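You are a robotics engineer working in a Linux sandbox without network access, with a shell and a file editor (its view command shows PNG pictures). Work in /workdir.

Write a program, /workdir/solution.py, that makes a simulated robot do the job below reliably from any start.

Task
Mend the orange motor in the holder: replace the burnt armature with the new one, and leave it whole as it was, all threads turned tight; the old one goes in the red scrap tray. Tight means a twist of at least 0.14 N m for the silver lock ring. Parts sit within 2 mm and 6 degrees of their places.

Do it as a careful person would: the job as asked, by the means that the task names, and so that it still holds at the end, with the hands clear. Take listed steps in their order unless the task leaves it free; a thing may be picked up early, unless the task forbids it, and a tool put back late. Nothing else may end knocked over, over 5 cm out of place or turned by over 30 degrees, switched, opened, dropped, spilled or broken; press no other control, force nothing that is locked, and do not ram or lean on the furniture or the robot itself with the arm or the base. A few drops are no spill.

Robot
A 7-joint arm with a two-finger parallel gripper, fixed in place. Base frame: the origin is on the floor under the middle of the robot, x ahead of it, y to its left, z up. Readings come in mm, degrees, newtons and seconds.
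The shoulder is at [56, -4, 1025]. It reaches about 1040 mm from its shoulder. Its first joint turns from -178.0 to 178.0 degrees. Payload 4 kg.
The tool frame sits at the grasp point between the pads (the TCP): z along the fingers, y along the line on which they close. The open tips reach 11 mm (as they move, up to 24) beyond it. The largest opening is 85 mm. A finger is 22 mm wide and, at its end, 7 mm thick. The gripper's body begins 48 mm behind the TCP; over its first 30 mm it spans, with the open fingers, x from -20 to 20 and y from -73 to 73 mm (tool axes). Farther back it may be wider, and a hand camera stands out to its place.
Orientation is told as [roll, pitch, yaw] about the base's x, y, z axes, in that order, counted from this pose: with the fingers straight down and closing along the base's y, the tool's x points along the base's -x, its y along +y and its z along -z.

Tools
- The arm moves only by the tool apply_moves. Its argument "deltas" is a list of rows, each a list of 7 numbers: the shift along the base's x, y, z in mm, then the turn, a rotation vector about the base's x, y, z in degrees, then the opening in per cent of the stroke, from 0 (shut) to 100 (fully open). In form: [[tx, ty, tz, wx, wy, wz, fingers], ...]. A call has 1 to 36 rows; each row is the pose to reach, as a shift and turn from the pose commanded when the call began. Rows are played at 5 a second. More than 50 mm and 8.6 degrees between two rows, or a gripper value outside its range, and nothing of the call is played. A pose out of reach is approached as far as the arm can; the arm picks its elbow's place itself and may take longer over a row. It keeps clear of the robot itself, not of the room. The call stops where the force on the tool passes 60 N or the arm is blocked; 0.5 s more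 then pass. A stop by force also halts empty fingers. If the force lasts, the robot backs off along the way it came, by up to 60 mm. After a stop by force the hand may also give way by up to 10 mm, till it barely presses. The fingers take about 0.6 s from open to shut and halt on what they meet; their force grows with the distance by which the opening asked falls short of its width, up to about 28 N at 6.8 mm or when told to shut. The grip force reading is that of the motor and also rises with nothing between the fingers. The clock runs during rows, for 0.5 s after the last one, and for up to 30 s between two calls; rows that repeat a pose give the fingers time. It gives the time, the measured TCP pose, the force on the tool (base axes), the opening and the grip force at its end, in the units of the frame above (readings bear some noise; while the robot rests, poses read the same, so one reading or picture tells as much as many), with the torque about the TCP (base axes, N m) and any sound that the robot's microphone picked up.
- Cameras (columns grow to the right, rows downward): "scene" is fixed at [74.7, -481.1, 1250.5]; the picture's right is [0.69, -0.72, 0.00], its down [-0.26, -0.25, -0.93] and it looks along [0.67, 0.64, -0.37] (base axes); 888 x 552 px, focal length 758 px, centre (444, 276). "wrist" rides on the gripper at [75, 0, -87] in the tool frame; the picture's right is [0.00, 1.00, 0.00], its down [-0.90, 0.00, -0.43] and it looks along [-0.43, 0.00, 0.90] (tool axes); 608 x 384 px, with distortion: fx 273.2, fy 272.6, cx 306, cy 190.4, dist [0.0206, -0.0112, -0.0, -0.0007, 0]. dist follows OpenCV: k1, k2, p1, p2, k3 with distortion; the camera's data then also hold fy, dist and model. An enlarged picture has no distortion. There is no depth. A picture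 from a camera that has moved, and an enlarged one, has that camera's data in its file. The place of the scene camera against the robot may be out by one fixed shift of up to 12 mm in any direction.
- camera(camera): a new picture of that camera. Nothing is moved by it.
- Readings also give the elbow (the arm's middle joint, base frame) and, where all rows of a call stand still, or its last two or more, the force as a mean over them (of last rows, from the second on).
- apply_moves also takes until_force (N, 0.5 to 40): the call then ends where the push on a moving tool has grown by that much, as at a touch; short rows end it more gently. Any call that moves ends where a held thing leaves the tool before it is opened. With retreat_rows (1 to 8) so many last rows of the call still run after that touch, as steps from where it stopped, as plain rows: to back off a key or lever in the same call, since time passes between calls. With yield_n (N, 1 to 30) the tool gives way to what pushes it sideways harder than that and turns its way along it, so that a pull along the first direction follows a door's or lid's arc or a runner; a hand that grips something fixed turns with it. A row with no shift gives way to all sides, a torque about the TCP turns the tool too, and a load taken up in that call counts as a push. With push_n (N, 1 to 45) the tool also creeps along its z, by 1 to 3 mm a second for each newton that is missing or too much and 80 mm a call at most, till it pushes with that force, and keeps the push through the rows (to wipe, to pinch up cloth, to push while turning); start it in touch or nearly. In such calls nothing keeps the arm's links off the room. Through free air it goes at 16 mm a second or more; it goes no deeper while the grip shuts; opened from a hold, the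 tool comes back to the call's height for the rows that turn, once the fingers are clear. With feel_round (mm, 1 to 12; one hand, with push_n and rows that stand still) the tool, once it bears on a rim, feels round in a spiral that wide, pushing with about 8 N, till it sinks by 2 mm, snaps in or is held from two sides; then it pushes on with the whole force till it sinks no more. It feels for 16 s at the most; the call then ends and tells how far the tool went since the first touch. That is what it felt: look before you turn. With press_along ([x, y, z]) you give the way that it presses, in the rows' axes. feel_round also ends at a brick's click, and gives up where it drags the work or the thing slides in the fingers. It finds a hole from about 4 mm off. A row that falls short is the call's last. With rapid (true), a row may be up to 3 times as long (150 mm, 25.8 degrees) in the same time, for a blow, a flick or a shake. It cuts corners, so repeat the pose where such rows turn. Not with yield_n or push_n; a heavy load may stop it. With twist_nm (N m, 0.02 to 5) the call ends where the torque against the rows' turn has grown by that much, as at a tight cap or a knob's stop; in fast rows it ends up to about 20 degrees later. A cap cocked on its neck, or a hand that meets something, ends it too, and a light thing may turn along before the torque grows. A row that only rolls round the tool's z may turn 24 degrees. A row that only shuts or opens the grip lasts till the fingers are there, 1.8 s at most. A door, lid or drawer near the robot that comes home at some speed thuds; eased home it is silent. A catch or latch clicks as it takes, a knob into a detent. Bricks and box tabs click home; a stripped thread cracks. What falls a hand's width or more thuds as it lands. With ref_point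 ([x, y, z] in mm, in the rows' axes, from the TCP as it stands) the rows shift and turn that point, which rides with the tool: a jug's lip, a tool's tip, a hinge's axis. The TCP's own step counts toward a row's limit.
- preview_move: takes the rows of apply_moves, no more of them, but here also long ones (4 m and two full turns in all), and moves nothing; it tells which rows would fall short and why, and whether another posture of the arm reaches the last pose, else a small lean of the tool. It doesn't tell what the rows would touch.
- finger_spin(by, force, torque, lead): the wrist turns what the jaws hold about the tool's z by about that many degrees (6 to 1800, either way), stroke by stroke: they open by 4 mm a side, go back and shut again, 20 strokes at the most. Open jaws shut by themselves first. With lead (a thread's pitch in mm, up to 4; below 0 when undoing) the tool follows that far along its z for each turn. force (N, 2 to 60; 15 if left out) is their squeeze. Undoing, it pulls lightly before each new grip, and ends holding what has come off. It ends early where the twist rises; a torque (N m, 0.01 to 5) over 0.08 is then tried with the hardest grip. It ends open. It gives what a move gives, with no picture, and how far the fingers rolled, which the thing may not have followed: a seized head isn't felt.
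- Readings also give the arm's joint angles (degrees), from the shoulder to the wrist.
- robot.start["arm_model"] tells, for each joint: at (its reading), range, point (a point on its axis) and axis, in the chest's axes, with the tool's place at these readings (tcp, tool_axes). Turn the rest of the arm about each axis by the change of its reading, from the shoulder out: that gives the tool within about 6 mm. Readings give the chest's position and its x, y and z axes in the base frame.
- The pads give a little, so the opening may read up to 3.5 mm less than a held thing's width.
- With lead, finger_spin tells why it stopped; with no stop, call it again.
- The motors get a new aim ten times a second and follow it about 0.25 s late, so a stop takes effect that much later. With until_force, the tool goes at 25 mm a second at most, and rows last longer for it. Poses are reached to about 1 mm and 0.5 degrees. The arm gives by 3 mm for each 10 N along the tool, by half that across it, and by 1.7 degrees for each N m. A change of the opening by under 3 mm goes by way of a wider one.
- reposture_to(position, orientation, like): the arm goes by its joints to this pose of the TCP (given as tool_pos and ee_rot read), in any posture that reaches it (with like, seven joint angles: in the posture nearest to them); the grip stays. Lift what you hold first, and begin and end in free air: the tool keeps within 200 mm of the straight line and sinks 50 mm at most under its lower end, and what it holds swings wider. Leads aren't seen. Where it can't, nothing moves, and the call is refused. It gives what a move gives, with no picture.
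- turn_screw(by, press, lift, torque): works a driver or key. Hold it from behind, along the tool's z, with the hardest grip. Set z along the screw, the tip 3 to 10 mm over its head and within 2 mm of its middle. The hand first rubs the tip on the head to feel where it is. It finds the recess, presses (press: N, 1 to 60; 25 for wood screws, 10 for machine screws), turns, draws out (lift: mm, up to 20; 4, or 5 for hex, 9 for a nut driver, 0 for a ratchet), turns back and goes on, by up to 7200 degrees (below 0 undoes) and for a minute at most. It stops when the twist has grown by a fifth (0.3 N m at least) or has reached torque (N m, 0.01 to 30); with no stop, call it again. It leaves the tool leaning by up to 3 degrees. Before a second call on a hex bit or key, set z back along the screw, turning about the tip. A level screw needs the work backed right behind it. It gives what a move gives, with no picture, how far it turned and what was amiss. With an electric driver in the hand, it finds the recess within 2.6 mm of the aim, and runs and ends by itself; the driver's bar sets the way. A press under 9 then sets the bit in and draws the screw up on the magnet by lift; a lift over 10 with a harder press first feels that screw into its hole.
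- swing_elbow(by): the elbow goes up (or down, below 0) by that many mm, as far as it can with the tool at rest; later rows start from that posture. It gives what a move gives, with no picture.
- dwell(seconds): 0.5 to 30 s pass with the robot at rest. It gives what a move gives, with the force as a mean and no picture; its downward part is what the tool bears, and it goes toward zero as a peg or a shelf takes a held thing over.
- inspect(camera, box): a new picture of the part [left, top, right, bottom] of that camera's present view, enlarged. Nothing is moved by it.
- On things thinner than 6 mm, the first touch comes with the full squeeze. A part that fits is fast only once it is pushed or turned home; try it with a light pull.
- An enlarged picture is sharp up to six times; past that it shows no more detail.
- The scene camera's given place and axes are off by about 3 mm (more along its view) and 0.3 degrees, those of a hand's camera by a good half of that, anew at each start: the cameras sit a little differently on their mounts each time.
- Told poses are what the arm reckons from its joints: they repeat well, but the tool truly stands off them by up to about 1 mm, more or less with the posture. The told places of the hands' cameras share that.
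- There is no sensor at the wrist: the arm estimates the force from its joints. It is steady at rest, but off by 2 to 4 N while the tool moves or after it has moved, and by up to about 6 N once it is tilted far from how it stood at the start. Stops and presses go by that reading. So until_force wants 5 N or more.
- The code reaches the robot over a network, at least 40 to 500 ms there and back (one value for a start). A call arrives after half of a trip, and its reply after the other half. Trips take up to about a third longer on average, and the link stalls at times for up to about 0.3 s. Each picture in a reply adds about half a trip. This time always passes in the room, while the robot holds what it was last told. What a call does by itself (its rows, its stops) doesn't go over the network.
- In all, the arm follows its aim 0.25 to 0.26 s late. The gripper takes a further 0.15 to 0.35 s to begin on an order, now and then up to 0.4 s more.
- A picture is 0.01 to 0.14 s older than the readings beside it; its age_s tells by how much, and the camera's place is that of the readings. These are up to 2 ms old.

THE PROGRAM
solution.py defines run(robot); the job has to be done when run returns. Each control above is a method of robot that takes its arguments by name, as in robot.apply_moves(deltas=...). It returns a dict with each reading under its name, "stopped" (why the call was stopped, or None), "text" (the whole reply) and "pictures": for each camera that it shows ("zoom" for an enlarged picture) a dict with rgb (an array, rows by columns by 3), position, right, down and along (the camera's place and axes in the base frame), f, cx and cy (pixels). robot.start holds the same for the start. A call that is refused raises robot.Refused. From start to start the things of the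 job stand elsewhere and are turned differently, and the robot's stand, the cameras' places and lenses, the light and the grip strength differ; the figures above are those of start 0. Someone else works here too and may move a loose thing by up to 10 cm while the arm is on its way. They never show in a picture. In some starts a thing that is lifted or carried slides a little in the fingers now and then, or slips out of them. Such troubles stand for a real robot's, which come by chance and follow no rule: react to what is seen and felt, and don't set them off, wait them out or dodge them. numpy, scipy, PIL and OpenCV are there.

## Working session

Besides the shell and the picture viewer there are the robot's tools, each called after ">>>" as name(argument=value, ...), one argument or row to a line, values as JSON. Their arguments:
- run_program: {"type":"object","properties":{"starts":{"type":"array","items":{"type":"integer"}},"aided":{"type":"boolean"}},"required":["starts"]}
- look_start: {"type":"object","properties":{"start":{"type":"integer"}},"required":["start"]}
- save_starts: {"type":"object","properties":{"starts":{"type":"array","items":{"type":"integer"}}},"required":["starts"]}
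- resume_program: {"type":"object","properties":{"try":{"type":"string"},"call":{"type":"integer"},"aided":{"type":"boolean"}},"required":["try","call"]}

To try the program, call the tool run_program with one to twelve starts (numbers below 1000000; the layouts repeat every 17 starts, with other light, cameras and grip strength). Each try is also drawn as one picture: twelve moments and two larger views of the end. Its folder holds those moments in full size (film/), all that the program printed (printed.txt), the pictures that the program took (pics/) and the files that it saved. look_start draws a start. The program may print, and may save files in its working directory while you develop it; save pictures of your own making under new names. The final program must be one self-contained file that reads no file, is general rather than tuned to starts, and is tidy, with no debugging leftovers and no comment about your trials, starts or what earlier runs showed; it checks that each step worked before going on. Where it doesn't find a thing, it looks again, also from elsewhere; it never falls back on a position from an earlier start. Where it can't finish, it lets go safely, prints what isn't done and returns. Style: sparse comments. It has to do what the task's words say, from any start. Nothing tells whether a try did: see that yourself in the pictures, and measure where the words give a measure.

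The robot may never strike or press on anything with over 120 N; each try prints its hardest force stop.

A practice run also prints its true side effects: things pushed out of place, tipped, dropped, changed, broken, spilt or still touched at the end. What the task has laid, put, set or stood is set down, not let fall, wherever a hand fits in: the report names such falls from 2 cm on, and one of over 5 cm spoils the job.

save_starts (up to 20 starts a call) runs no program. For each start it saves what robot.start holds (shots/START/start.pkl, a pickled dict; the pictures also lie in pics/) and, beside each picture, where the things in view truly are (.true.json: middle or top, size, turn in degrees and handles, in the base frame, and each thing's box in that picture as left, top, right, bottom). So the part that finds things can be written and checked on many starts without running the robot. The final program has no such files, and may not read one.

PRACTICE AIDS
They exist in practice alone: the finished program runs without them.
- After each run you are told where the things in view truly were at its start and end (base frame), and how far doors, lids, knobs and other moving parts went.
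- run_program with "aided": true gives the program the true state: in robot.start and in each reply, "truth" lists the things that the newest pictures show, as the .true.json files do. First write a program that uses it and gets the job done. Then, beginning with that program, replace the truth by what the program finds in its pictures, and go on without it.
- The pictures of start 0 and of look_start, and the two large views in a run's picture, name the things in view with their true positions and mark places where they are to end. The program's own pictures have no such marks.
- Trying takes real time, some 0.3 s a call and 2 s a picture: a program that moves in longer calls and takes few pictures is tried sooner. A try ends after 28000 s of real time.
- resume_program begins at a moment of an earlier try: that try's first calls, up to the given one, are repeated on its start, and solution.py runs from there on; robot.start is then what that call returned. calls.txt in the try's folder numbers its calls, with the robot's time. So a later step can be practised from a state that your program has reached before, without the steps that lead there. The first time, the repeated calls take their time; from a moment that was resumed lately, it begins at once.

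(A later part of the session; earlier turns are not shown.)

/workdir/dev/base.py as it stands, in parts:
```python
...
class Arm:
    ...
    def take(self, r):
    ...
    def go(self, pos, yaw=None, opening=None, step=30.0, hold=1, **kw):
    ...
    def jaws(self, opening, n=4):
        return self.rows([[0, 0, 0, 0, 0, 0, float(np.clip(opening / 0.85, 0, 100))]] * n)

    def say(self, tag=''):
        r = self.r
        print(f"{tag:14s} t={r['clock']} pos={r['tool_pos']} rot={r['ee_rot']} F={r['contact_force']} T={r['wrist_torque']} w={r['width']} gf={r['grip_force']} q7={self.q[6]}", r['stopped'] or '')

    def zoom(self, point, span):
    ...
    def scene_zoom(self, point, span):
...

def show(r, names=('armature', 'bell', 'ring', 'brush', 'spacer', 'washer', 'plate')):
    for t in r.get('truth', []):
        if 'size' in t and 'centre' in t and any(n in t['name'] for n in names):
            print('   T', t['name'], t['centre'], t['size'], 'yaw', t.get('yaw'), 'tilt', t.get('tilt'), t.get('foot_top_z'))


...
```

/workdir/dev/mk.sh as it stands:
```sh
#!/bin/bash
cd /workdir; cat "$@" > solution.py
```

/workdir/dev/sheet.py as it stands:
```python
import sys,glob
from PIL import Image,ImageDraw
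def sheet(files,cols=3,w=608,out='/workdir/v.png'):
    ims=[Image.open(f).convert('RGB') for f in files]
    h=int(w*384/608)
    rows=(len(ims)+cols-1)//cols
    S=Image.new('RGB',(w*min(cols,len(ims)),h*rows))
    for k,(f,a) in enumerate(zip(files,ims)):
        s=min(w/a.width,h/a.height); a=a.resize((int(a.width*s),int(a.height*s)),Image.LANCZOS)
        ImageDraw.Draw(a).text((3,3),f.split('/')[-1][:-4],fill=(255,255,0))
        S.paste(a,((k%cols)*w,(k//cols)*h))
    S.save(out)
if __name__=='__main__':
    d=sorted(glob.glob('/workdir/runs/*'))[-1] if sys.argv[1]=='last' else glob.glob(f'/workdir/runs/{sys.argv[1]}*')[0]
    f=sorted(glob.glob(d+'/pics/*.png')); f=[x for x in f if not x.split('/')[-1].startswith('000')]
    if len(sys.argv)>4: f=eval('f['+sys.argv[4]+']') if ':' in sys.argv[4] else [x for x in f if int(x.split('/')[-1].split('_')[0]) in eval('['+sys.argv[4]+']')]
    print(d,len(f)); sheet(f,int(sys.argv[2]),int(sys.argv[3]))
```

View /workdir/v.png

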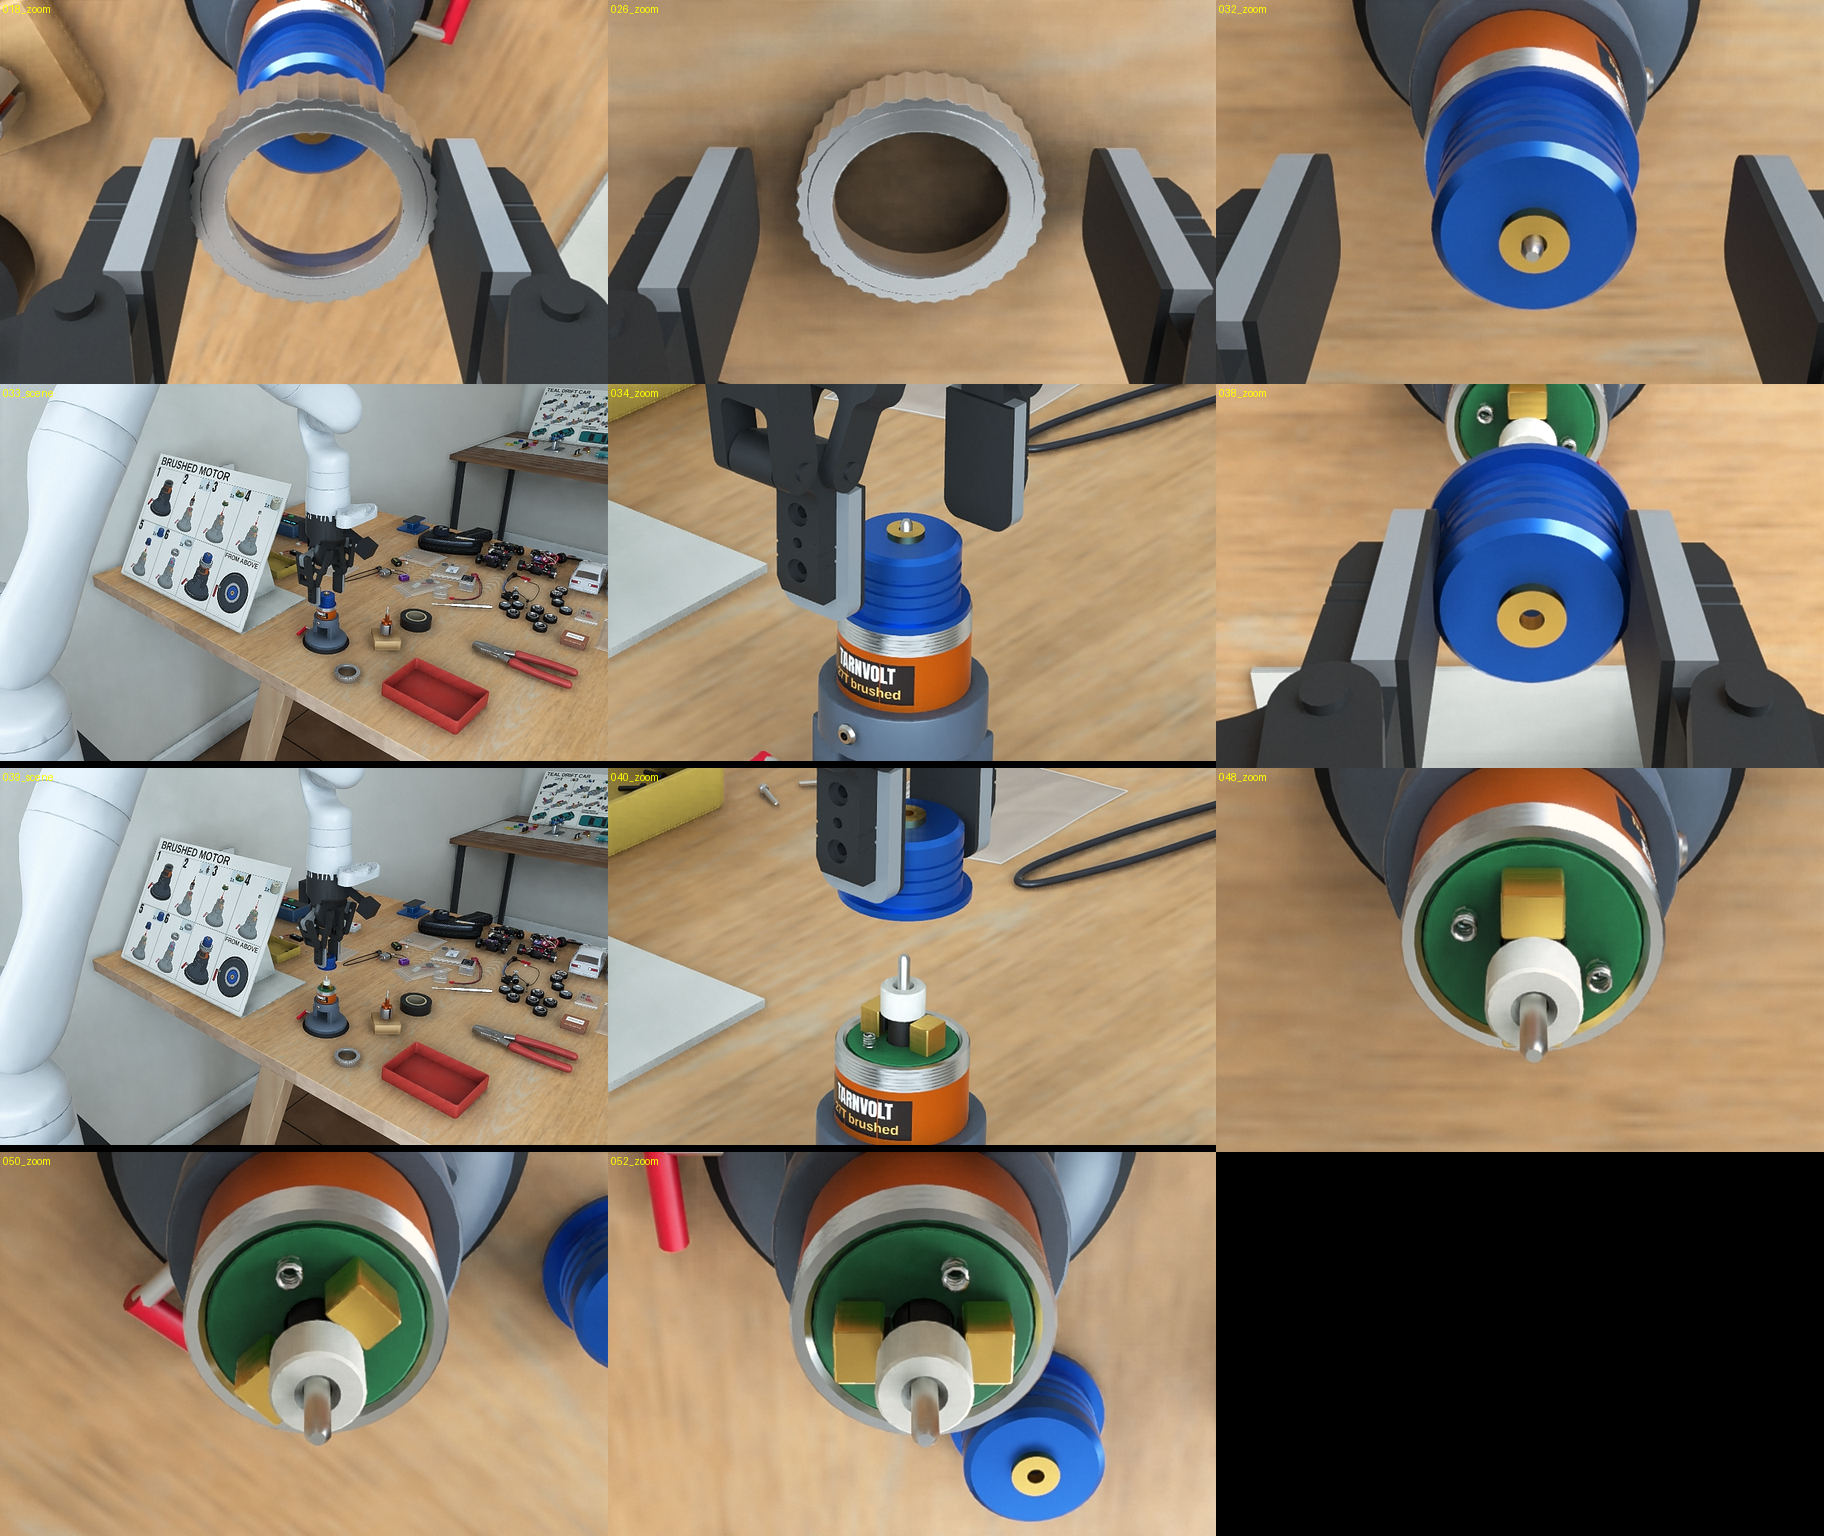

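```bash
cd /workdir
python3 - <<'E'
s=open('dev/base.py').read()
i=s.index('def show(r')
s=s[:i]+'''import builtins


def print(*a):
    with open('log.txt', 'a') as f:
        builtins.print(*a, file=f)


def show(r, *names):
    for t in r.get('truth', []):
        if 'size' in t and 'centre' in t and any(n in t['name'] for n in names):
            print('   T', t['name'], t['centre'], 'yaw', t.get('yaw'), 'tilt', t.get('tilt'), t.get('foot_top_z'))


def brief(r):
    skip = ('chest', 'elbow', 'joint', 'clock', 'tool_pos', 'ee_rot', 'contact_force', 'wrist_torque', 'width', 'grip_force', 'stopped')
    t = ' | '.join(l for l in r['text'].splitlines() if not l.startswith(skip))
    if t: print('   >', t)
'''
s=s.replace("""T={r['wrist_torque']} w={r['width']} gf={r['grip_force']} q7={self.q[6]}", r['stopped'] or '')""","""w={r['width']} q7={self.q[6]}", (r['stopped'] or '')[:60])""")
open('dev/base.py','w').write(s)
E
cat > dev/e4.py <<'E'

def run(robot):
    a = Arm(robot)
    M = np.array([580.0, 5.0, 0])
    Z = np.array([0, 0, 1.0])
    def park(P, z, name, w):
        a.go(P + 925 * Z, 180); a.go(P + (z + 6) * Z, 180)
        r = a.go(P + (z - 6) * Z, 180, step=2, until_force=6); a.say('touch'); brief(r); show(r, name)
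        r = a.jaws(w); a.say('open'); show(r, name)
        a.go(P + 815 * Z, 180)
        a.zoom(P + 765 * Z, 45); show(a.last, name)
        a.go(P + 925 * Z, 180); a.go(M + 925 * Z, 180)
    a.go(M + 874 * Z, 180, 30); a.go(M + 874 * Z, 180); a.say('spacer')
    r = a.jaws(0); a.say('shut'); show(r, 'spacer')
    r = a.go(M + 925 * Z, step=6); a.say('up'); brief(r); show(r, 'spacer')
    a.zoom(a.pos - 20 * Z, 40)
    park(np.array([650.0, 70, 0]), 786, 'spacer', 25)
    a.go(M + 865.5 * Z, 180, 40); a.go(M + 865.5 * Z, 180); a.say('plate')
    a.zoom(M + 845 * Z, 45)
    r = a.jaws(0); a.say('shut'); show(r, 'plate')
    r = a.go(M + 925 * Z, step=4); a.say('up'); brief(r); show(r, 'plate')
    a.zoom(a.pos - 22 * Z, 45)
    park(np.array([700.0, 40, 0]), 789, 'plate', 40)
    a.go(M + 866 * Z, 180, 25); a.go(M + 866 * Z, 180); a.say('arm')
    a.zoom(M + 845 * Z, 45)
    r = a.jaws(0); a.say('shut'); show(r, 'burnt')
    r = a.go(M + 875 * Z, step=2); a.say('up'); brief(r); show(r, 'burnt')
    r = a.go(M + 935 * Z, step=4); a.say('up'); brief(r); show(r, 'burnt')
    a.zoom(a.pos - 40 * Z, 70)
    a.scene_zoom(a.pos - 45 * Z, 100)
E
dev/mk.sh dev/base.py dev/e4.py; tail -2 runs/006_start1/calls.txt
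```

```text
42 162.4 s apply_moves
43 162.6 s inspect
```

>>> resume_program(
  try="006_start1",
  call=42,
  aided=true,
)

```text
start 1: the program ran to its end; ended at 216 s after 36 calls; force stops 0; side effects: armature burnt is still touched; picture: runs/007_start1/film.png
truly, at the start (base frame, mm): new armature middle [647.0, -83.0, 802.0], turned -56.0 degrees; blue end bell middle [580.0, 5.0, 851.0], turned -90.0 degrees; silver lock ring middle [580.0, 5.0, 840.0], turned -90.0 degrees; red scrap tray top [560.0, -230.0, 764.0], turned -93.0 degrees; red scrap tray middle [560.0, -230.0, 772.0], turned -93.0 degrees; beech block middle [647.0, -83.0, 770.0], turned -48.0 degrees
truly, at the end (base frame, mm): new armature middle [647.0, -83.0, 802.0], turned -56.0 degrees; green brush plate middle [701.0, 40.0, 765.0], turned -90.0 degrees; cream shaft spacer middle [650.0, 70.0, 764.0], turned -90.0 degrees; blue end bell middle [510.0, -19.0, 771.0], turned -90.0 degrees; silver lock ring middle [520.0, -90.0, 765.0], turned 88.0 degrees; burnt armature middle [579.0, 5.0, 897.0], turned -90.0 degrees; red scrap tray top [560.0, -230.0, 764.0], turned -93.0 degrees; beech block middle [647.0, -83.0, 770.0], turned -48.0 degrees; insulating tape middle [745.0, -90.0, 769.0], turned 90.0 degrees; red scrap tray middle [560.0, -230.0, 772.0], turned -93.0 degrees; servo extension lead middle [859.0, 123.0, 761.0]; motor leaflet middle [586.0, 353.0, 893.0], turned -90.0 degrees; flat parts box lid middle [893.0, -66.0, 773.0], turned to -0.0 degrees (shut 0.0, open 170.0); flat parts box middle [893.0, -66.0, 765.0], turned 114.0 degrees; corner zip bag middle [845.0, 185.0, 761.0], turned 90.0 degrees; silver can motor middle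 [897.0, 80.0, 767.0], turned -10.0 degrees
truly, parts that move: flat parts box lid turns from 0 (shut) to 170 (open) degrees: -0 at the start, -0 to -0 on the way, -0 at the end
```

```bash
cd /workdir; d=$(ls -d runs/* | tail -1); ls $d; cat $d/log.txt; rm -f $d/pics/*scene*; python3 dev/sheet.py last 3 608; tail -1 $d/calls.txt
```

```text
calls.txt
film
film.png
log.txt
pics
printed.txt
solution.py
spacer         t=165.1 pos=[579.9, 5.5, 873.1] rot=[0.1, -0.1, -180.0] F=[-0.7, 0.7, 0.0] w=30.4 q7=-3.3 
shut           t=167.1 pos=[580.0, 5.4, 873.2] rot=[0.1, -0.1, -180.0] F=[-0.6, 0.7, 0.1] w=12.2 q7=-3.3 
up             t=169.8 pos=[580.2, 5.1, 925.4] rot=[0.1, 0.0, -180.0] F=[-0.8, 0.3, -0.9] w=12.2 q7=-2.9 
touch          t=176.1 pos=[650.5, 69.7, 784.8] rot=[-0.2, 0.1, 180.0] F=[-1.1, 0.7, 0.2] w=12.2 q7=-8.8 stopped in row 8: the force on the tool changed by as much a
   T cream shaft spacer [650.0, 70.0, 764.0] yaw -90.0 tilt 0 [760.0, 768.0]
open           t=177.9 pos=[650.6, 69.7, 784.8] rot=[-0.2, 0.1, 180.0] F=[-1.2, 0.8, -0.2] w=25.3 q7=-8.8 
   T cream shaft spacer [650.0, 70.0, 764.0] yaw -90.0 tilt 0 [760.0, 768.0]
   T cream shaft spacer [650.0, 70.0, 764.0] yaw -90.0 tilt 0 [760.0, 768.0]
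plate          t=185.2 pos=[580.3, 5.2, 865.6] rot=[0.0, 0.0, 180.0] F=[-0.5, 0.6, -0.7] w=40.0 q7=-2.8 
shut           t=187.6 pos=[580.3, 5.2, 865.5] rot=[0.0, 0.0, 180.0] F=[-0.9, 0.6, -0.4] w=22.7 q7=-2.8 
   T green brush plate [580.0, 5.0, 843.0] yaw -90.0 tilt 0 [838.0, 848.0]
up             t=191.5 pos=[579.3, 5.1, 924.8] rot=[0.0, 0.0, 180.0] F=[-1.5, 0.2, -1.9] w=22.7 q7=-2.4 
   T green brush plate [579.0, 5.0, 902.0] yaw -90.0 tilt 0 [897.0, 907.0]
touch          t=197.9 pos=[700.7, 40.0, 787.8] rot=[0.0, 0.0, 180.0] F=[-0.6, 0.9, -0.5] w=22.7 q7=-4.8 stopped in row 8: the force on the tool changed by as much a
   T green brush plate [701.0, 40.0, 765.0] yaw -90.0 tilt 0 [760.0, 770.0]
open           t=199.8 pos=[700.7, 40.0, 787.8] rot=[0.0, 0.0, 180.0] F=[-0.8, 0.9, -1.0] w=40.0 q7=-4.8 
   T green brush plate [701.0, 40.0, 765.0] yaw -90.0 tilt 0 [760.0, 770.0]
   T green brush plate [701.0, 40.0, 765.0] yaw -90.0 tilt 0 [760.0, 770.0]
arm            t=207.1 pos=[580.4, 3.8, 866.2] rot=[0.0, 0.0, 180.0] F=[-0.8, 0.3, -1.5] w=25.0 q7=-2.1 
shut           t=209.5 pos=[580.3, 3.9, 866.2] rot=[0.0, 0.0, 180.0] F=[-1.0, 0.6, -1.6] w=7.7 q7=-2.1 
   T burnt armature [580.0, 5.0, 829.0] yaw -90.0 tilt 2 [792.0, 866.0]
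up             t=211.4 pos=[580.4, 5.1, 874.8] rot=[0.1, 0.0, 180.0] F=[-1.3, -0.3, -2.5] w=7.7 q7=-2.3 
   T burnt armature [580.0, 5.0, 837.0] yaw -90.0 tilt 0 [800.0, 874.0]
up             t=215.5 pos=[579.4, 5.2, 935.0] rot=[0.0, 0.0, 180.0] F=[-0.5, 0.3, -2.3] w=7.7 q7=-2.0 
   T burnt armature [579.0, 5.0, 897.0] yaw -90.0 tilt 1 [861.0, 934.0]
/workdir/runs/007_start1 8
78 216.3 s inspect
```

View /workdir/v.png

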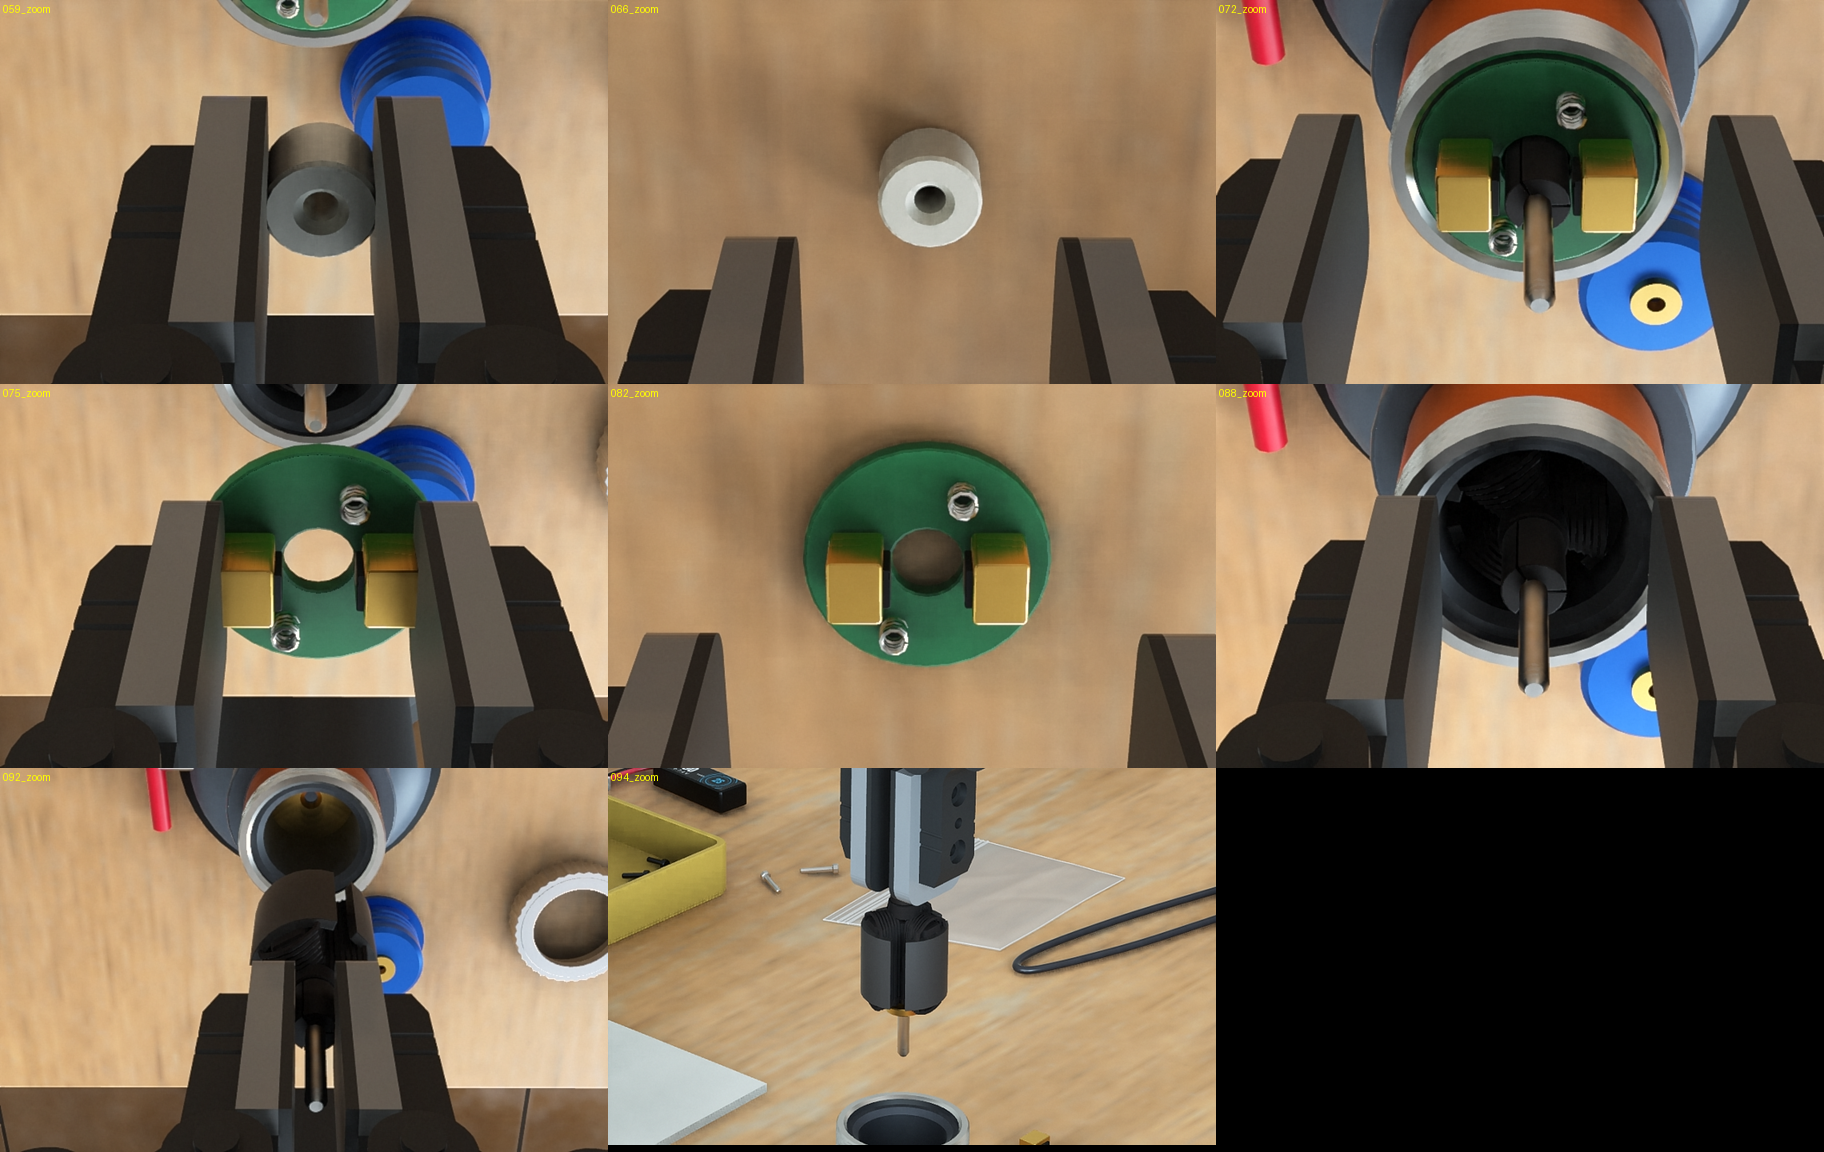

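```bash
cd /workdir; cat > dev/e5.py <<'E'

def run(robot):
    a = Arm(robot)
    M = np.array([580.0, 5.0, 0])
    Z = np.array([0, 0, 1.0])
    a.go(M + 960 * Z, 180)
    a.take(robot.dwell(seconds=2))
    cmd = M + 960 * Z
    def mv(d, n, hold=0):
        nonlocal cmd
        d = np.array(d, float); cmd = cmd + d
        rows = [[*(d * k / n), 0, 0, 0, 100] for k in range(1, n + 1)]
        a.rows(rows + rows[-1:] * hold)
        e = [np.round(a.pos - cmd, 1).tolist()]
        for s in (0.5, 2):
            a.take(robot.dwell(seconds=s)); e.append(np.round(a.pos - cmd, 1).tolist())
        print(d, n, e, a.r['ee_rot'], a.r['contact_force'])
    mv([0, 0, 0], 1)
    for d, n in (([0, 0, 40], 2), ([0, 0, -40], 2), ([0, 60, 0], 3), ([0, -60, 0], 3), ([0, 0, -10], 5), ([0, 0, -10], 5), ([0, 0, 20], 5), ([-50, 0, 0], 2), ([50, 0, 0], 2)):
        mv(d, n)
    for d in [[0, 0.3, 0]] * 5 + [[0, -0.3, 0]] * 5 + [[0.3, 0, 0]] * 4 + [[-0.3, 0, 0]] * 4 + [[0, 0, -1]] * 5:
        mv(d, 1)
E
dev/mk.sh dev/base.py dev/e5.py
```

```text
(no output)
```

>>> run_program(
  starts=[1],
  aided=true,
)

```text
start 1: the program ran to its end; ended at 171 s after 102 calls; force stops 0; side effects: none; picture: runs/008_start1/film.png
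truly, at the start (base frame, mm): new armature middle [647.0, -83.0, 802.0], turned -56.0 degrees; blue end bell middle [580.0, 5.0, 851.0], turned -90.0 degrees; silver lock ring middle [580.0, 5.0, 840.0], turned -90.0 degrees; red scrap tray top [560.0, -230.0, 764.0], turned -93.0 degrees; red scrap tray middle [560.0, -230.0, 772.0], turned -93.0 degrees; beech block middle [647.0, -83.0, 770.0], turned -48.0 degrees
truly, at the end (base frame, mm): new armature middle [647.0, -83.0, 802.0], turned -56.0 degrees; blue end bell middle [580.0, 5.0, 851.0], turned -90.0 degrees; silver lock ring middle [580.0, 5.0, 840.0], turned -90.0 degrees; red scrap tray top [560.0, -230.0, 764.0], turned -93.0 degrees; beech block middle [647.0, -83.0, 770.0], turned -48.0 degrees; insulating tape middle [745.0, -90.0, 769.0], turned 90.0 degrees; red scrap tray middle [560.0, -230.0, 772.0], turned -93.0 degrees; servo extension lead middle [859.0, 123.0, 761.0]; motor leaflet middle [586.0, 353.0, 893.0], turned -90.0 degrees; flat parts box lid middle [893.0, -66.0, 773.0], turned to -0.0 degrees (shut 0.0, open 170.0); flat parts box middle [893.0, -66.0, 765.0], turned 114.0 degrees; silver can motor middle [897.0, 80.0, 767.0], turned -10.0 degrees; corner zip bag middle [845.0, 185.0, 761.0], turned 90.0 degrees; fan bag middle [893.0, -15.0, 762.0], turned 90.0 degrees; purple speed controller middle [906.0, 34.0, 765.0], turned 62.0 degrees; silver hex driver middle [874.0, -126.0, 763.0], turned 90.0 degrees
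truly, parts that move: flat parts box lid turns from 0 (shut) to 170 (open) degrees: -0 at the start, -0 to -0 on the way, -0 at the end
```

```bash
cd /workdir; d=$(ls -d runs/* | tail -1); cat $d/log.txt
```

```text
[0. 0. 0.] 1 [[0.4, -0.3, 0.9], [0.4, -0.3, 0.9], [0.4, -0.3, 0.9]] [-0.1, 0.0, -180.0] [-0.6, 0.3, 0.1]
[ 0.  0. 40.] 2 [[0.4, -0.3, 1.2], [0.2, -0.2, 0.1], [0.2, -0.2, 0.2]] [-0.2, 0.3, -180.0] [-1.3, 0.7, -0.1]
[  0.   0. -40.] 2 [[0.3, 0.2, 0.3], [0.2, 0.3, 0.9], [0.2, 0.3, 0.8]] [-0.2, 0.3, -180.0] [-0.8, 0.5, -0.9]
[ 0. 60.  0.] 3 [[0.1, 0.3, 0.7], [0.1, 0.1, 0.8], [0.1, 0.1, 0.7]] [-0.2, 0.3, -180.0] [0.2, 1.2, -1.3]
[  0. -60.   0.] 3 [[0.2, 0.4, 1.2], [0.3, 0.0, 0.8], [0.3, 0.0, 0.8]] [-0.2, 0.3, -180.0] [-0.8, 0.0, -0.8]
[  0.   0. -10.] 5 [[0.5, 0.1, 0.6], [0.6, 0.1, 1.0], [0.6, 0.1, 0.9]] [-0.2, 0.3, -180.0] [-1.4, 0.5, -0.9]
[  0.   0. -10.] 5 [[0.4, 0.2, 0.8], [0.4, 0.3, 1.0], [0.4, 0.3, 1.0]] [-0.2, 0.3, -180.0] [-1.2, 0.0, -0.8]
[ 0.  0. 20.] 5 [[0.0, 0.2, 1.1], [-0.1, 0.2, 0.6], [-0.1, 0.2, 0.7]] [-0.2, 0.3, -180.0] [-1.1, 0.4, 0.0]
[-50.   0.   0.] 2 [[-0.5, -0.7, 0.4], [0.0, -0.5, 0.3], [0.0, -0.6, 0.4]] [-0.2, 0.3, -180.0] [-0.6, -0.8, -1.4]
[50.  0.  0.] 2 [[0.7, 0.1, 0.8], [0.1, -0.1, 0.6], [0.1, -0.1, 0.5]] [-0.2, 0.3, -180.0] [-1.2, -0.2, 0.4]
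[0.  0.3 0. ] 1 [[0.1, -0.4, 0.5], [0.1, -0.4, 0.5], [0.1, -0.4, 0.5]] [-0.2, 0.3, -180.0] [-1.3, -0.3, 0.3]
[0.  0.3 0. ] 1 [[0.1, -0.7, 0.5], [0.1, -0.7, 0.5], [0.1, -0.7, 0.5]] [-0.2, 0.3, -180.0] [-1.2, -0.2, 0.2]
[0.  0.3 0. ] 1 [[0.3, 0.2, 0.5], [0.3, 0.1, 0.4], [0.3, 0.1, 0.4]] [-0.2, 0.3, -180.0] [-1.8, -0.5, 0.8]
[0.  0.3 0. ] 1 [[0.3, -0.2, 0.4], [0.3, -0.2, 0.4], [0.3, -0.1, 0.4]] [-0.2, 0.3, -180.0] [-1.5, -0.5, 0.6]
[0.  0.3 0. ] 1 [[0.3, -0.5, 0.4], [0.3, -0.4, 0.4], [0.3, -0.5, 0.4]] [-0.2, 0.3, -180.0] [-1.5, -0.4, 0.7]
[ 0.  -0.3  0. ] 1 [[0.3, -0.2, 0.4], [0.3, -0.2, 0.4], [0.3, -0.2, 0.4]] [-0.2, 0.3, -180.0] [-1.3, -0.5, 0.9]
[ 0.  -0.3  0. ] 1 [[0.3, 0.1, 0.4], [0.3, 0.1, 0.4], [0.3, 0.1, 0.4]] [-0.2, 0.3, -180.0] [-1.0, -0.4, 0.4]
[ 0.  -0.3  0. ] 1 [[0.3, 0.4, 0.4], [0.3, 0.4, 0.4], [0.3, 0.5, 0.4]] [-0.2, 0.3, -180.0] [-1.0, -0.3, 0.3]
[ 0.  -0.3  0. ] 1 [[0.0, -0.6, 0.2], [0.1, -0.6, 0.2], [0.1, -0.6, 0.2]] [-0.2, 0.3, -180.0] [-1.2, 0.4, -0.1]
[ 0.  -0.3  0. ] 1 [[0.1, -0.2, 0.2], [0.1, -0.3, 0.2], [0.1, -0.3, 0.2]] [-0.2, 0.3, -180.0] [-0.7, 0.4, -0.2]
[0.3 0.  0. ] 1 [[-0.2, -0.3, 0.2], [-0.2, -0.2, 0.2], [-0.2, -0.3, 0.2]] [-0.2, 0.3, -180.0] [-0.7, 0.5, 0.0]
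[0.3 0.  0. ] 1 [[0.4, 0.6, 0.7], [0.3, 0.6, 0.5], [0.3, 0.6, 0.6]] [-0.2, 0.3, -180.0] [-1.2, 0.2, -0.1]
[0.3 0.  0. ] 1 [[0.5, 0.0, 0.9], [0.4, -0.3, 0.5], [0.4, -0.3, 0.6]] [-0.2, 0.3, -180.0] [-1.2, 0.4, -0.4]
[0.3 0.  0. ] 1 [[0.1, -0.3, 0.6], [0.1, -0.3, 0.6], [0.1, -0.3, 0.6]] [-0.2, 0.3, -180.0] [-1.1, 0.6, -0.4]
[-0.3  0.   0. ] 1 [[0.4, -0.3, 0.6], [0.4, -0.3, 0.6], [0.4, -0.3, 0.6]] [-0.2, 0.3, -180.0] [-1.2, 0.8, -0.4]
[-0.3  0.   0. ] 1 [[0.7, -0.3, 0.6], [0.7, -0.3, 0.6], [0.7, -0.3, 0.6]] [-0.2, 0.3, -180.0] [-1.2, 0.7, -0.5]
[-0.3  0.   0. ] 1 [[0.5, 0.5, 0.3], [-0.1, -0.1, 0.8], [-0.1, -0.1, 0.7]] [-0.2, 0.3, -180.0] [-1.1, 0.2, -0.8]
[-0.3  0.   0. ] 1 [[0.2, -0.1, 0.7], [0.2, -0.1, 0.7], [0.2, -0.1, 0.7]] [-0.2, 0.3, -180.0] [-1.1, 0.2, -0.8]
[ 0.  0. -1.] 1 [[0.1, -0.1, 0.7], [0.2, -0.1, 0.8], [0.2, -0.1, 0.8]] [-0.2, 0.3, -180.0] [-1.0, 0.1, -0.7]
[ 0.  0. -1.] 1 [[0.0, 0.0, 0.4], [0.1, 0.0, 0.5], [0.1, 0.0, 0.5]] [-0.2, 0.3, -180.0] [-1.0, 0.3, -0.6]
[ 0.  0. -1.] 1 [[-0.1, -0.3, 0.5], [0.0, -0.3, 0.6], [0.0, -0.3, 0.6]] [-0.2, 0.3, -180.0] [-1.1, 0.2, -0.5]
[ 0.  0. -1.] 1 [[0.0, 0.0, 0.7], [0.1, 0.0, 0.7], [0.1, 0.0, 0.7]] [-0.2, 0.3, -180.0] [-1.3, 0.1, -0.1]
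[ 0.  0. -1.] 1 [[0.1, 0.1, 0.6], [0.1, 0.1, 0.6], [0.1, 0.1, 0.6]] [-0.2, 0.3, -180.0] [-0.7, 0.1, -0.1]
```

```bash
cd /workdir; cat > dev/arm.py <<'E'
import numpy as np
from scipy.spatial.transform import Rotation as Rot

UP = np.array([0.0, 0.0, 1.0])
DOWN = np.diag([-1.0, 1.0, -1.0])


def tip_reach(width):
    """How far the finger tips stand beyond the TCP at this opening."""
    return np.sqrt(57.14 ** 2 - (width / 2 - 4.93) ** 2) - 32.6


def posture(yaw, lean=0.0):
    """Tool axes for a yaw; a positive lean swings the fingers toward the camera's side."""
    return Rot.from_euler('z', yaw, degrees=True).as_matrix() @ DOWN @ Rot.from_euler('y', lean, degrees=True).as_matrix()


def wrap(a, period=360.0):
    return (a + period / 2) % period - period / 2


def at(xy, z):
    return np.array([xy[0], xy[1], z], float)


class Arm:
    """Absolute moves on top of the robot's relative rows."""

    def __init__(self, robot):
        self.robot = robot
        self.take(robot.start)
        self.grip = min(100.0, self.width / 0.85)
        self.forget_aim()

    def take(self, r):
        self.r = r
        self.pos = np.array(r['tool_pos'], float)
        self.R = Rot.from_euler('xyz', r['ee_rot'], degrees=True).as_matrix() @ DOWN
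        self.width = r['width']
        self.force = np.array(r['contact_force'], float)
        self.q = np.array(r['joint angles'], float)
        return r

    def forget_aim(self):
        self.aim, self.aim_R, self.samples = self.pos.copy(), self.R.copy(), 1

    @property
    def yaw(self):
        return np.degrees(np.arctan2(-self.aim_R[0, 1], self.aim_R[1, 1]))

    def play(self, poses, free=True, **options):
        """Plays (position, axes) rows and keeps track of the commanded pose."""
        rows = [[*map(float, p - self.aim), *map(float, Rot.from_matrix(R @ self.aim_R.T).as_rotvec(degrees=True)), float(self.grip)]
                for p, R in poses]
        r = self.take(self.robot.apply_moves(deltas=rows, **options))
        if not r['stopped'] and 'push_n' not in options:
            self.aim, self.aim_R = poses[-1][0].copy(), poses[-1][1].copy()
            if free:
                self.samples = min(self.samples + 1, 8)
                self.aim += (self.pos - self.aim) / self.samples
                self.aim_R = Rot.from_rotvec(Rot.from_matrix(self.R @ self.aim_R.T).as_rotvec() / self.samples).as_matrix() @ self.aim_R
        elif r['stopped'] and "row's line" in r['stopped'] and np.linalg.norm(poses[-1][0] - self.aim) > 1:
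            way = poses[-1][0] - self.aim
            way /= np.linalg.norm(way)
            self.aim = self.aim + way * (way @ (self.pos - self.aim))
        else:
            self.forget_aim()
        return r

    def turn_to(self, yaw, pos):
        """The turn about the vertical to this yaw that keeps the last joint nearest its middle."""
        swing = np.degrees(np.arctan2(pos[1], pos[0] - 56) - np.arctan2(self.pos[1], self.pos[0] - 56))
        d = wrap(yaw - self.yaw)
        return min((d - 360, d, d + 360), key=lambda t: abs(self.q[6] + t - swing))

    def go(self, pos, yaw=None, lean=0.0, opening=None, step=30.0, hold=2, free=True, **options):
        pos = np.asarray(pos, float)
        if opening is not None:
            self.grip = float(np.clip(opening / 0.85, 0, 100))
        yaw0, start = self.yaw, self.aim.copy()
        turn = 0.0 if yaw is None else self.turn_to(yaw, pos)
        rest = Rot.from_matrix(posture(yaw0, lean).T @ self.aim_R).as_rotvec()
        angle = abs(turn) + np.degrees(np.linalg.norm(rest))
        n = int(max(1, np.ceil(np.linalg.norm(pos - start) / step), np.ceil(angle / 7.5)))
        poses = [(start + (pos - start) * k / n,
                  posture(yaw0 + turn * k / n, lean) @ Rot.from_rotvec(rest * (1 - k / n)).as_matrix()) for k in range(1, n + 1)]
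        batch = 22 if angle > 165 else 33
        for k in range(0, n, batch):
            last = k + batch >= n
            r = self.play(poses[k:k + batch] + poses[-1:] * (hold if last else 0), free and last and hold > 0, **options)
            if r['stopped']:
                break
        return r

    def jaws(self, opening):
        self.grip = float(np.clip(opening / 0.85, 0, 100))
        return self.play([(self.aim, self.aim_R)] * 3, free=False)
E
cat > dev/dbg.py <<'E'


import builtins


def log(*a):
    with open('log.txt', 'a') as f:
        builtins.print(*a, file=f)


def say(a, tag='', *names):
    r = a.r
    skip = ('chest', 'elbow', 'joint', 'clock', 'tool_pos', 'ee_rot', 'contact_force', 'wrist_torque', 'width', 'grip_force', 'stopped')
    t = ' | '.join(l for l in r['text'].splitlines() if not l.startswith(skip))
    log(f"{tag:10s} t={r['clock']} pos={r['tool_pos']} rot={r['ee_rot']} F={r['contact_force']} w={r['width']} q7={a.q[6]}", (r['stopped'] or '')[:150].replace('the force on the tool changed by as much as was asked; the commanded pose now lies on the row\'s line, as far along as the tool g','TOUCH'), t)
    show(r, *names)


def show(r, *names):
    for t in r.get('truth', []):
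        if 'size' in t and 'centre' in t and any(n in t['name'] for n in names):
            log('   T', t['name'], t['centre'], 'yaw', t.get('yaw'), 'tilt', t.get('tilt'), t.get('foot_top_z'))


def zoom(a, point, span):
    c = a.pos + a.R @ np.array([75, 0, -87.0])
    v = a.R.T @ (np.asarray(point, float) - c)
    x, y, z = v[1], v @ [-0.9026, 0, -0.4304], v @ [-0.4304, 0, 0.9026]
    u, w = 306 + 273.2 * x / z, 190.4 + 273.2 * y / z
    h = 273.2 * span / 2 / z
    box = [max(0, u - h * 1.58), max(0, w - h), min(608, u + h * 1.58), min(384, w + h)]
    return a.robot.inspect(camera='wrist', box=[int(round(b)) for b in box])
E
cat > dev/e6.py <<'E'

def run(robot):
    a = Arm(robot); a.grip = 0
    M = np.array([580.0, 5.0]); T = np.array([560.0, -230]); N = np.array([647.0, -83])
    a.go(at(T, 940), 180)
    a.go(at(T + [0, -35], 900), -93, 60); say(a, 'lean', 'burnt'); log(a.q)
    a.go(at(T + [0, -35], 825), lean=60); say(a, 'low', 'burnt')
    a.go(at(T + [0, -35], 790), lean=60, step=2, until_force=5, free=False); say(a, 'touch', 'burnt')
    robot.camera(camera='wrist')
    a.jaws(30); say(a, 'open', 'burnt')
    a.go(at(T + [0, -55], 900), lean=60); say(a, 'up', 'burnt')
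    a.go(at(T, 920), 180); say(a, 'up', 'burnt')
    robot.camera(camera='wrist')
    a.go(at(N, 920), 180); a.go(at(N, 870), 180); zoom(a, at(N, 815), 60)
    a.go(at(N, 840), 180, step=10); say(a, 'new', 'new'); zoom(a, at(N, 815), 50)
    a.jaws(0); say(a, 'shut', 'new')
    a.go(at(N, 870), step=3); say(a, 'up', 'new')
    a.go(at(N, 930), step=10); a.go(at(M, 930), step=15); say(a, 'over', 'new')
    zoom(a, a.pos - 30 * UP, 70)
    a.go(at(M, 860), step=2, until_force=6, free=False); say(a, 'in', 'new')
    a.jaws(30); say(a, 'open', 'new')
    zoom(a, at(M, 845), 45)
    def put(P, z, seat, name, w):
        a.go(at(a.aim, 925), step=20); a.go(at(P, 925), 180, opening=w); a.go(at(P, z + 10)); a.go(at(P, z), step=3); say(a, 'pick', name)
        a.jaws(0); say(a, 'shut', name)
        a.go(at(P, 915), step=15); a.go(at(M, 915), step=15); a.go(at(M, seat + 30), step=5); say(a, 'over', name)
        a.go(at(M, seat - 5), step=1.5, until_force=6, free=False); say(a, 'in', name)
        a.jaws(w); say(a, 'open', name)
        zoom(a, at(M, 845), 45)
    put([700.7, 40], 788.5, 866, 'plate', 40)
    put([650.5, 69.7], 785.5, 873.5, 'spacer', 28)
    put([510, -19.5], 791, 871, 'bell', 46)
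E
dev/mk.sh dev/arm.py dev/dbg.py dev/e6.py
```

```text
(no output)
```

>>> resume_program(
  try="007_start1",
  call=75,
  aided=true,
)

```text
start 1: the program ran to its end; ended at 334 s after 55 calls; force stops 0; side effects: none; picture: runs/009_start1/film.png
truly, at the start (base frame, mm): new armature middle [647.0, -83.0, 802.0], turned -56.0 degrees; blue end bell middle [580.0, 5.0, 851.0], turned -90.0 degrees; silver lock ring middle [580.0, 5.0, 840.0], turned -90.0 degrees; red scrap tray top [560.0, -230.0, 764.0], turned -93.0 degrees; red scrap tray middle [560.0, -230.0, 772.0], turned -93.0 degrees; beech block middle [647.0, -83.0, 770.0], turned -48.0 degrees
truly, at the end (base frame, mm): new armature middle [580.0, 5.0, 829.0], turned -58.0 degrees; cream shaft spacer middle [682.0, 20.0, 764.0], turned -81.0 degrees; blue end bell middle [580.0, 6.0, 851.0], turned -90.0 degrees; silver lock ring middle [520.0, -90.0, 765.0], turned 88.0 degrees; burnt armature middle [559.0, -232.0, 775.0], turned -3.0 degrees; red scrap tray top [560.0, -230.0, 764.0], turned -93.0 degrees; beech block middle [647.0, -82.0, 770.0], turned -48.0 degrees; insulating tape middle [745.0, -90.0, 769.0], turned 90.0 degrees; red scrap tray middle [560.0, -230.0, 772.0], turned -93.0 degrees; servo extension lead middle [859.0, 123.0, 761.0]; flat parts box lid middle [893.0, -66.0, 773.0], turned to -0.0 degrees (shut 0.0, open 170.0); flat parts box middle [893.0, -66.0, 765.0], turned 114.0 degrees; corner zip bag middle [845.0, 185.0, 761.0], turned 90.0 degrees; fan bag middle [893.0, -15.0, 762.0], turned 90.0 degrees; silver can motor middle [897.0, 80.0, 767.0], turned -10.0 degrees; purple speed controller middle [906.0, 34.0,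 765.0], turned 62.0 degrees
truly, parts that move: flat parts box lid turns from 0 (shut) to 170 (open) degrees: -0 at the start, -0 to -0 on the way, -0 at the end
```

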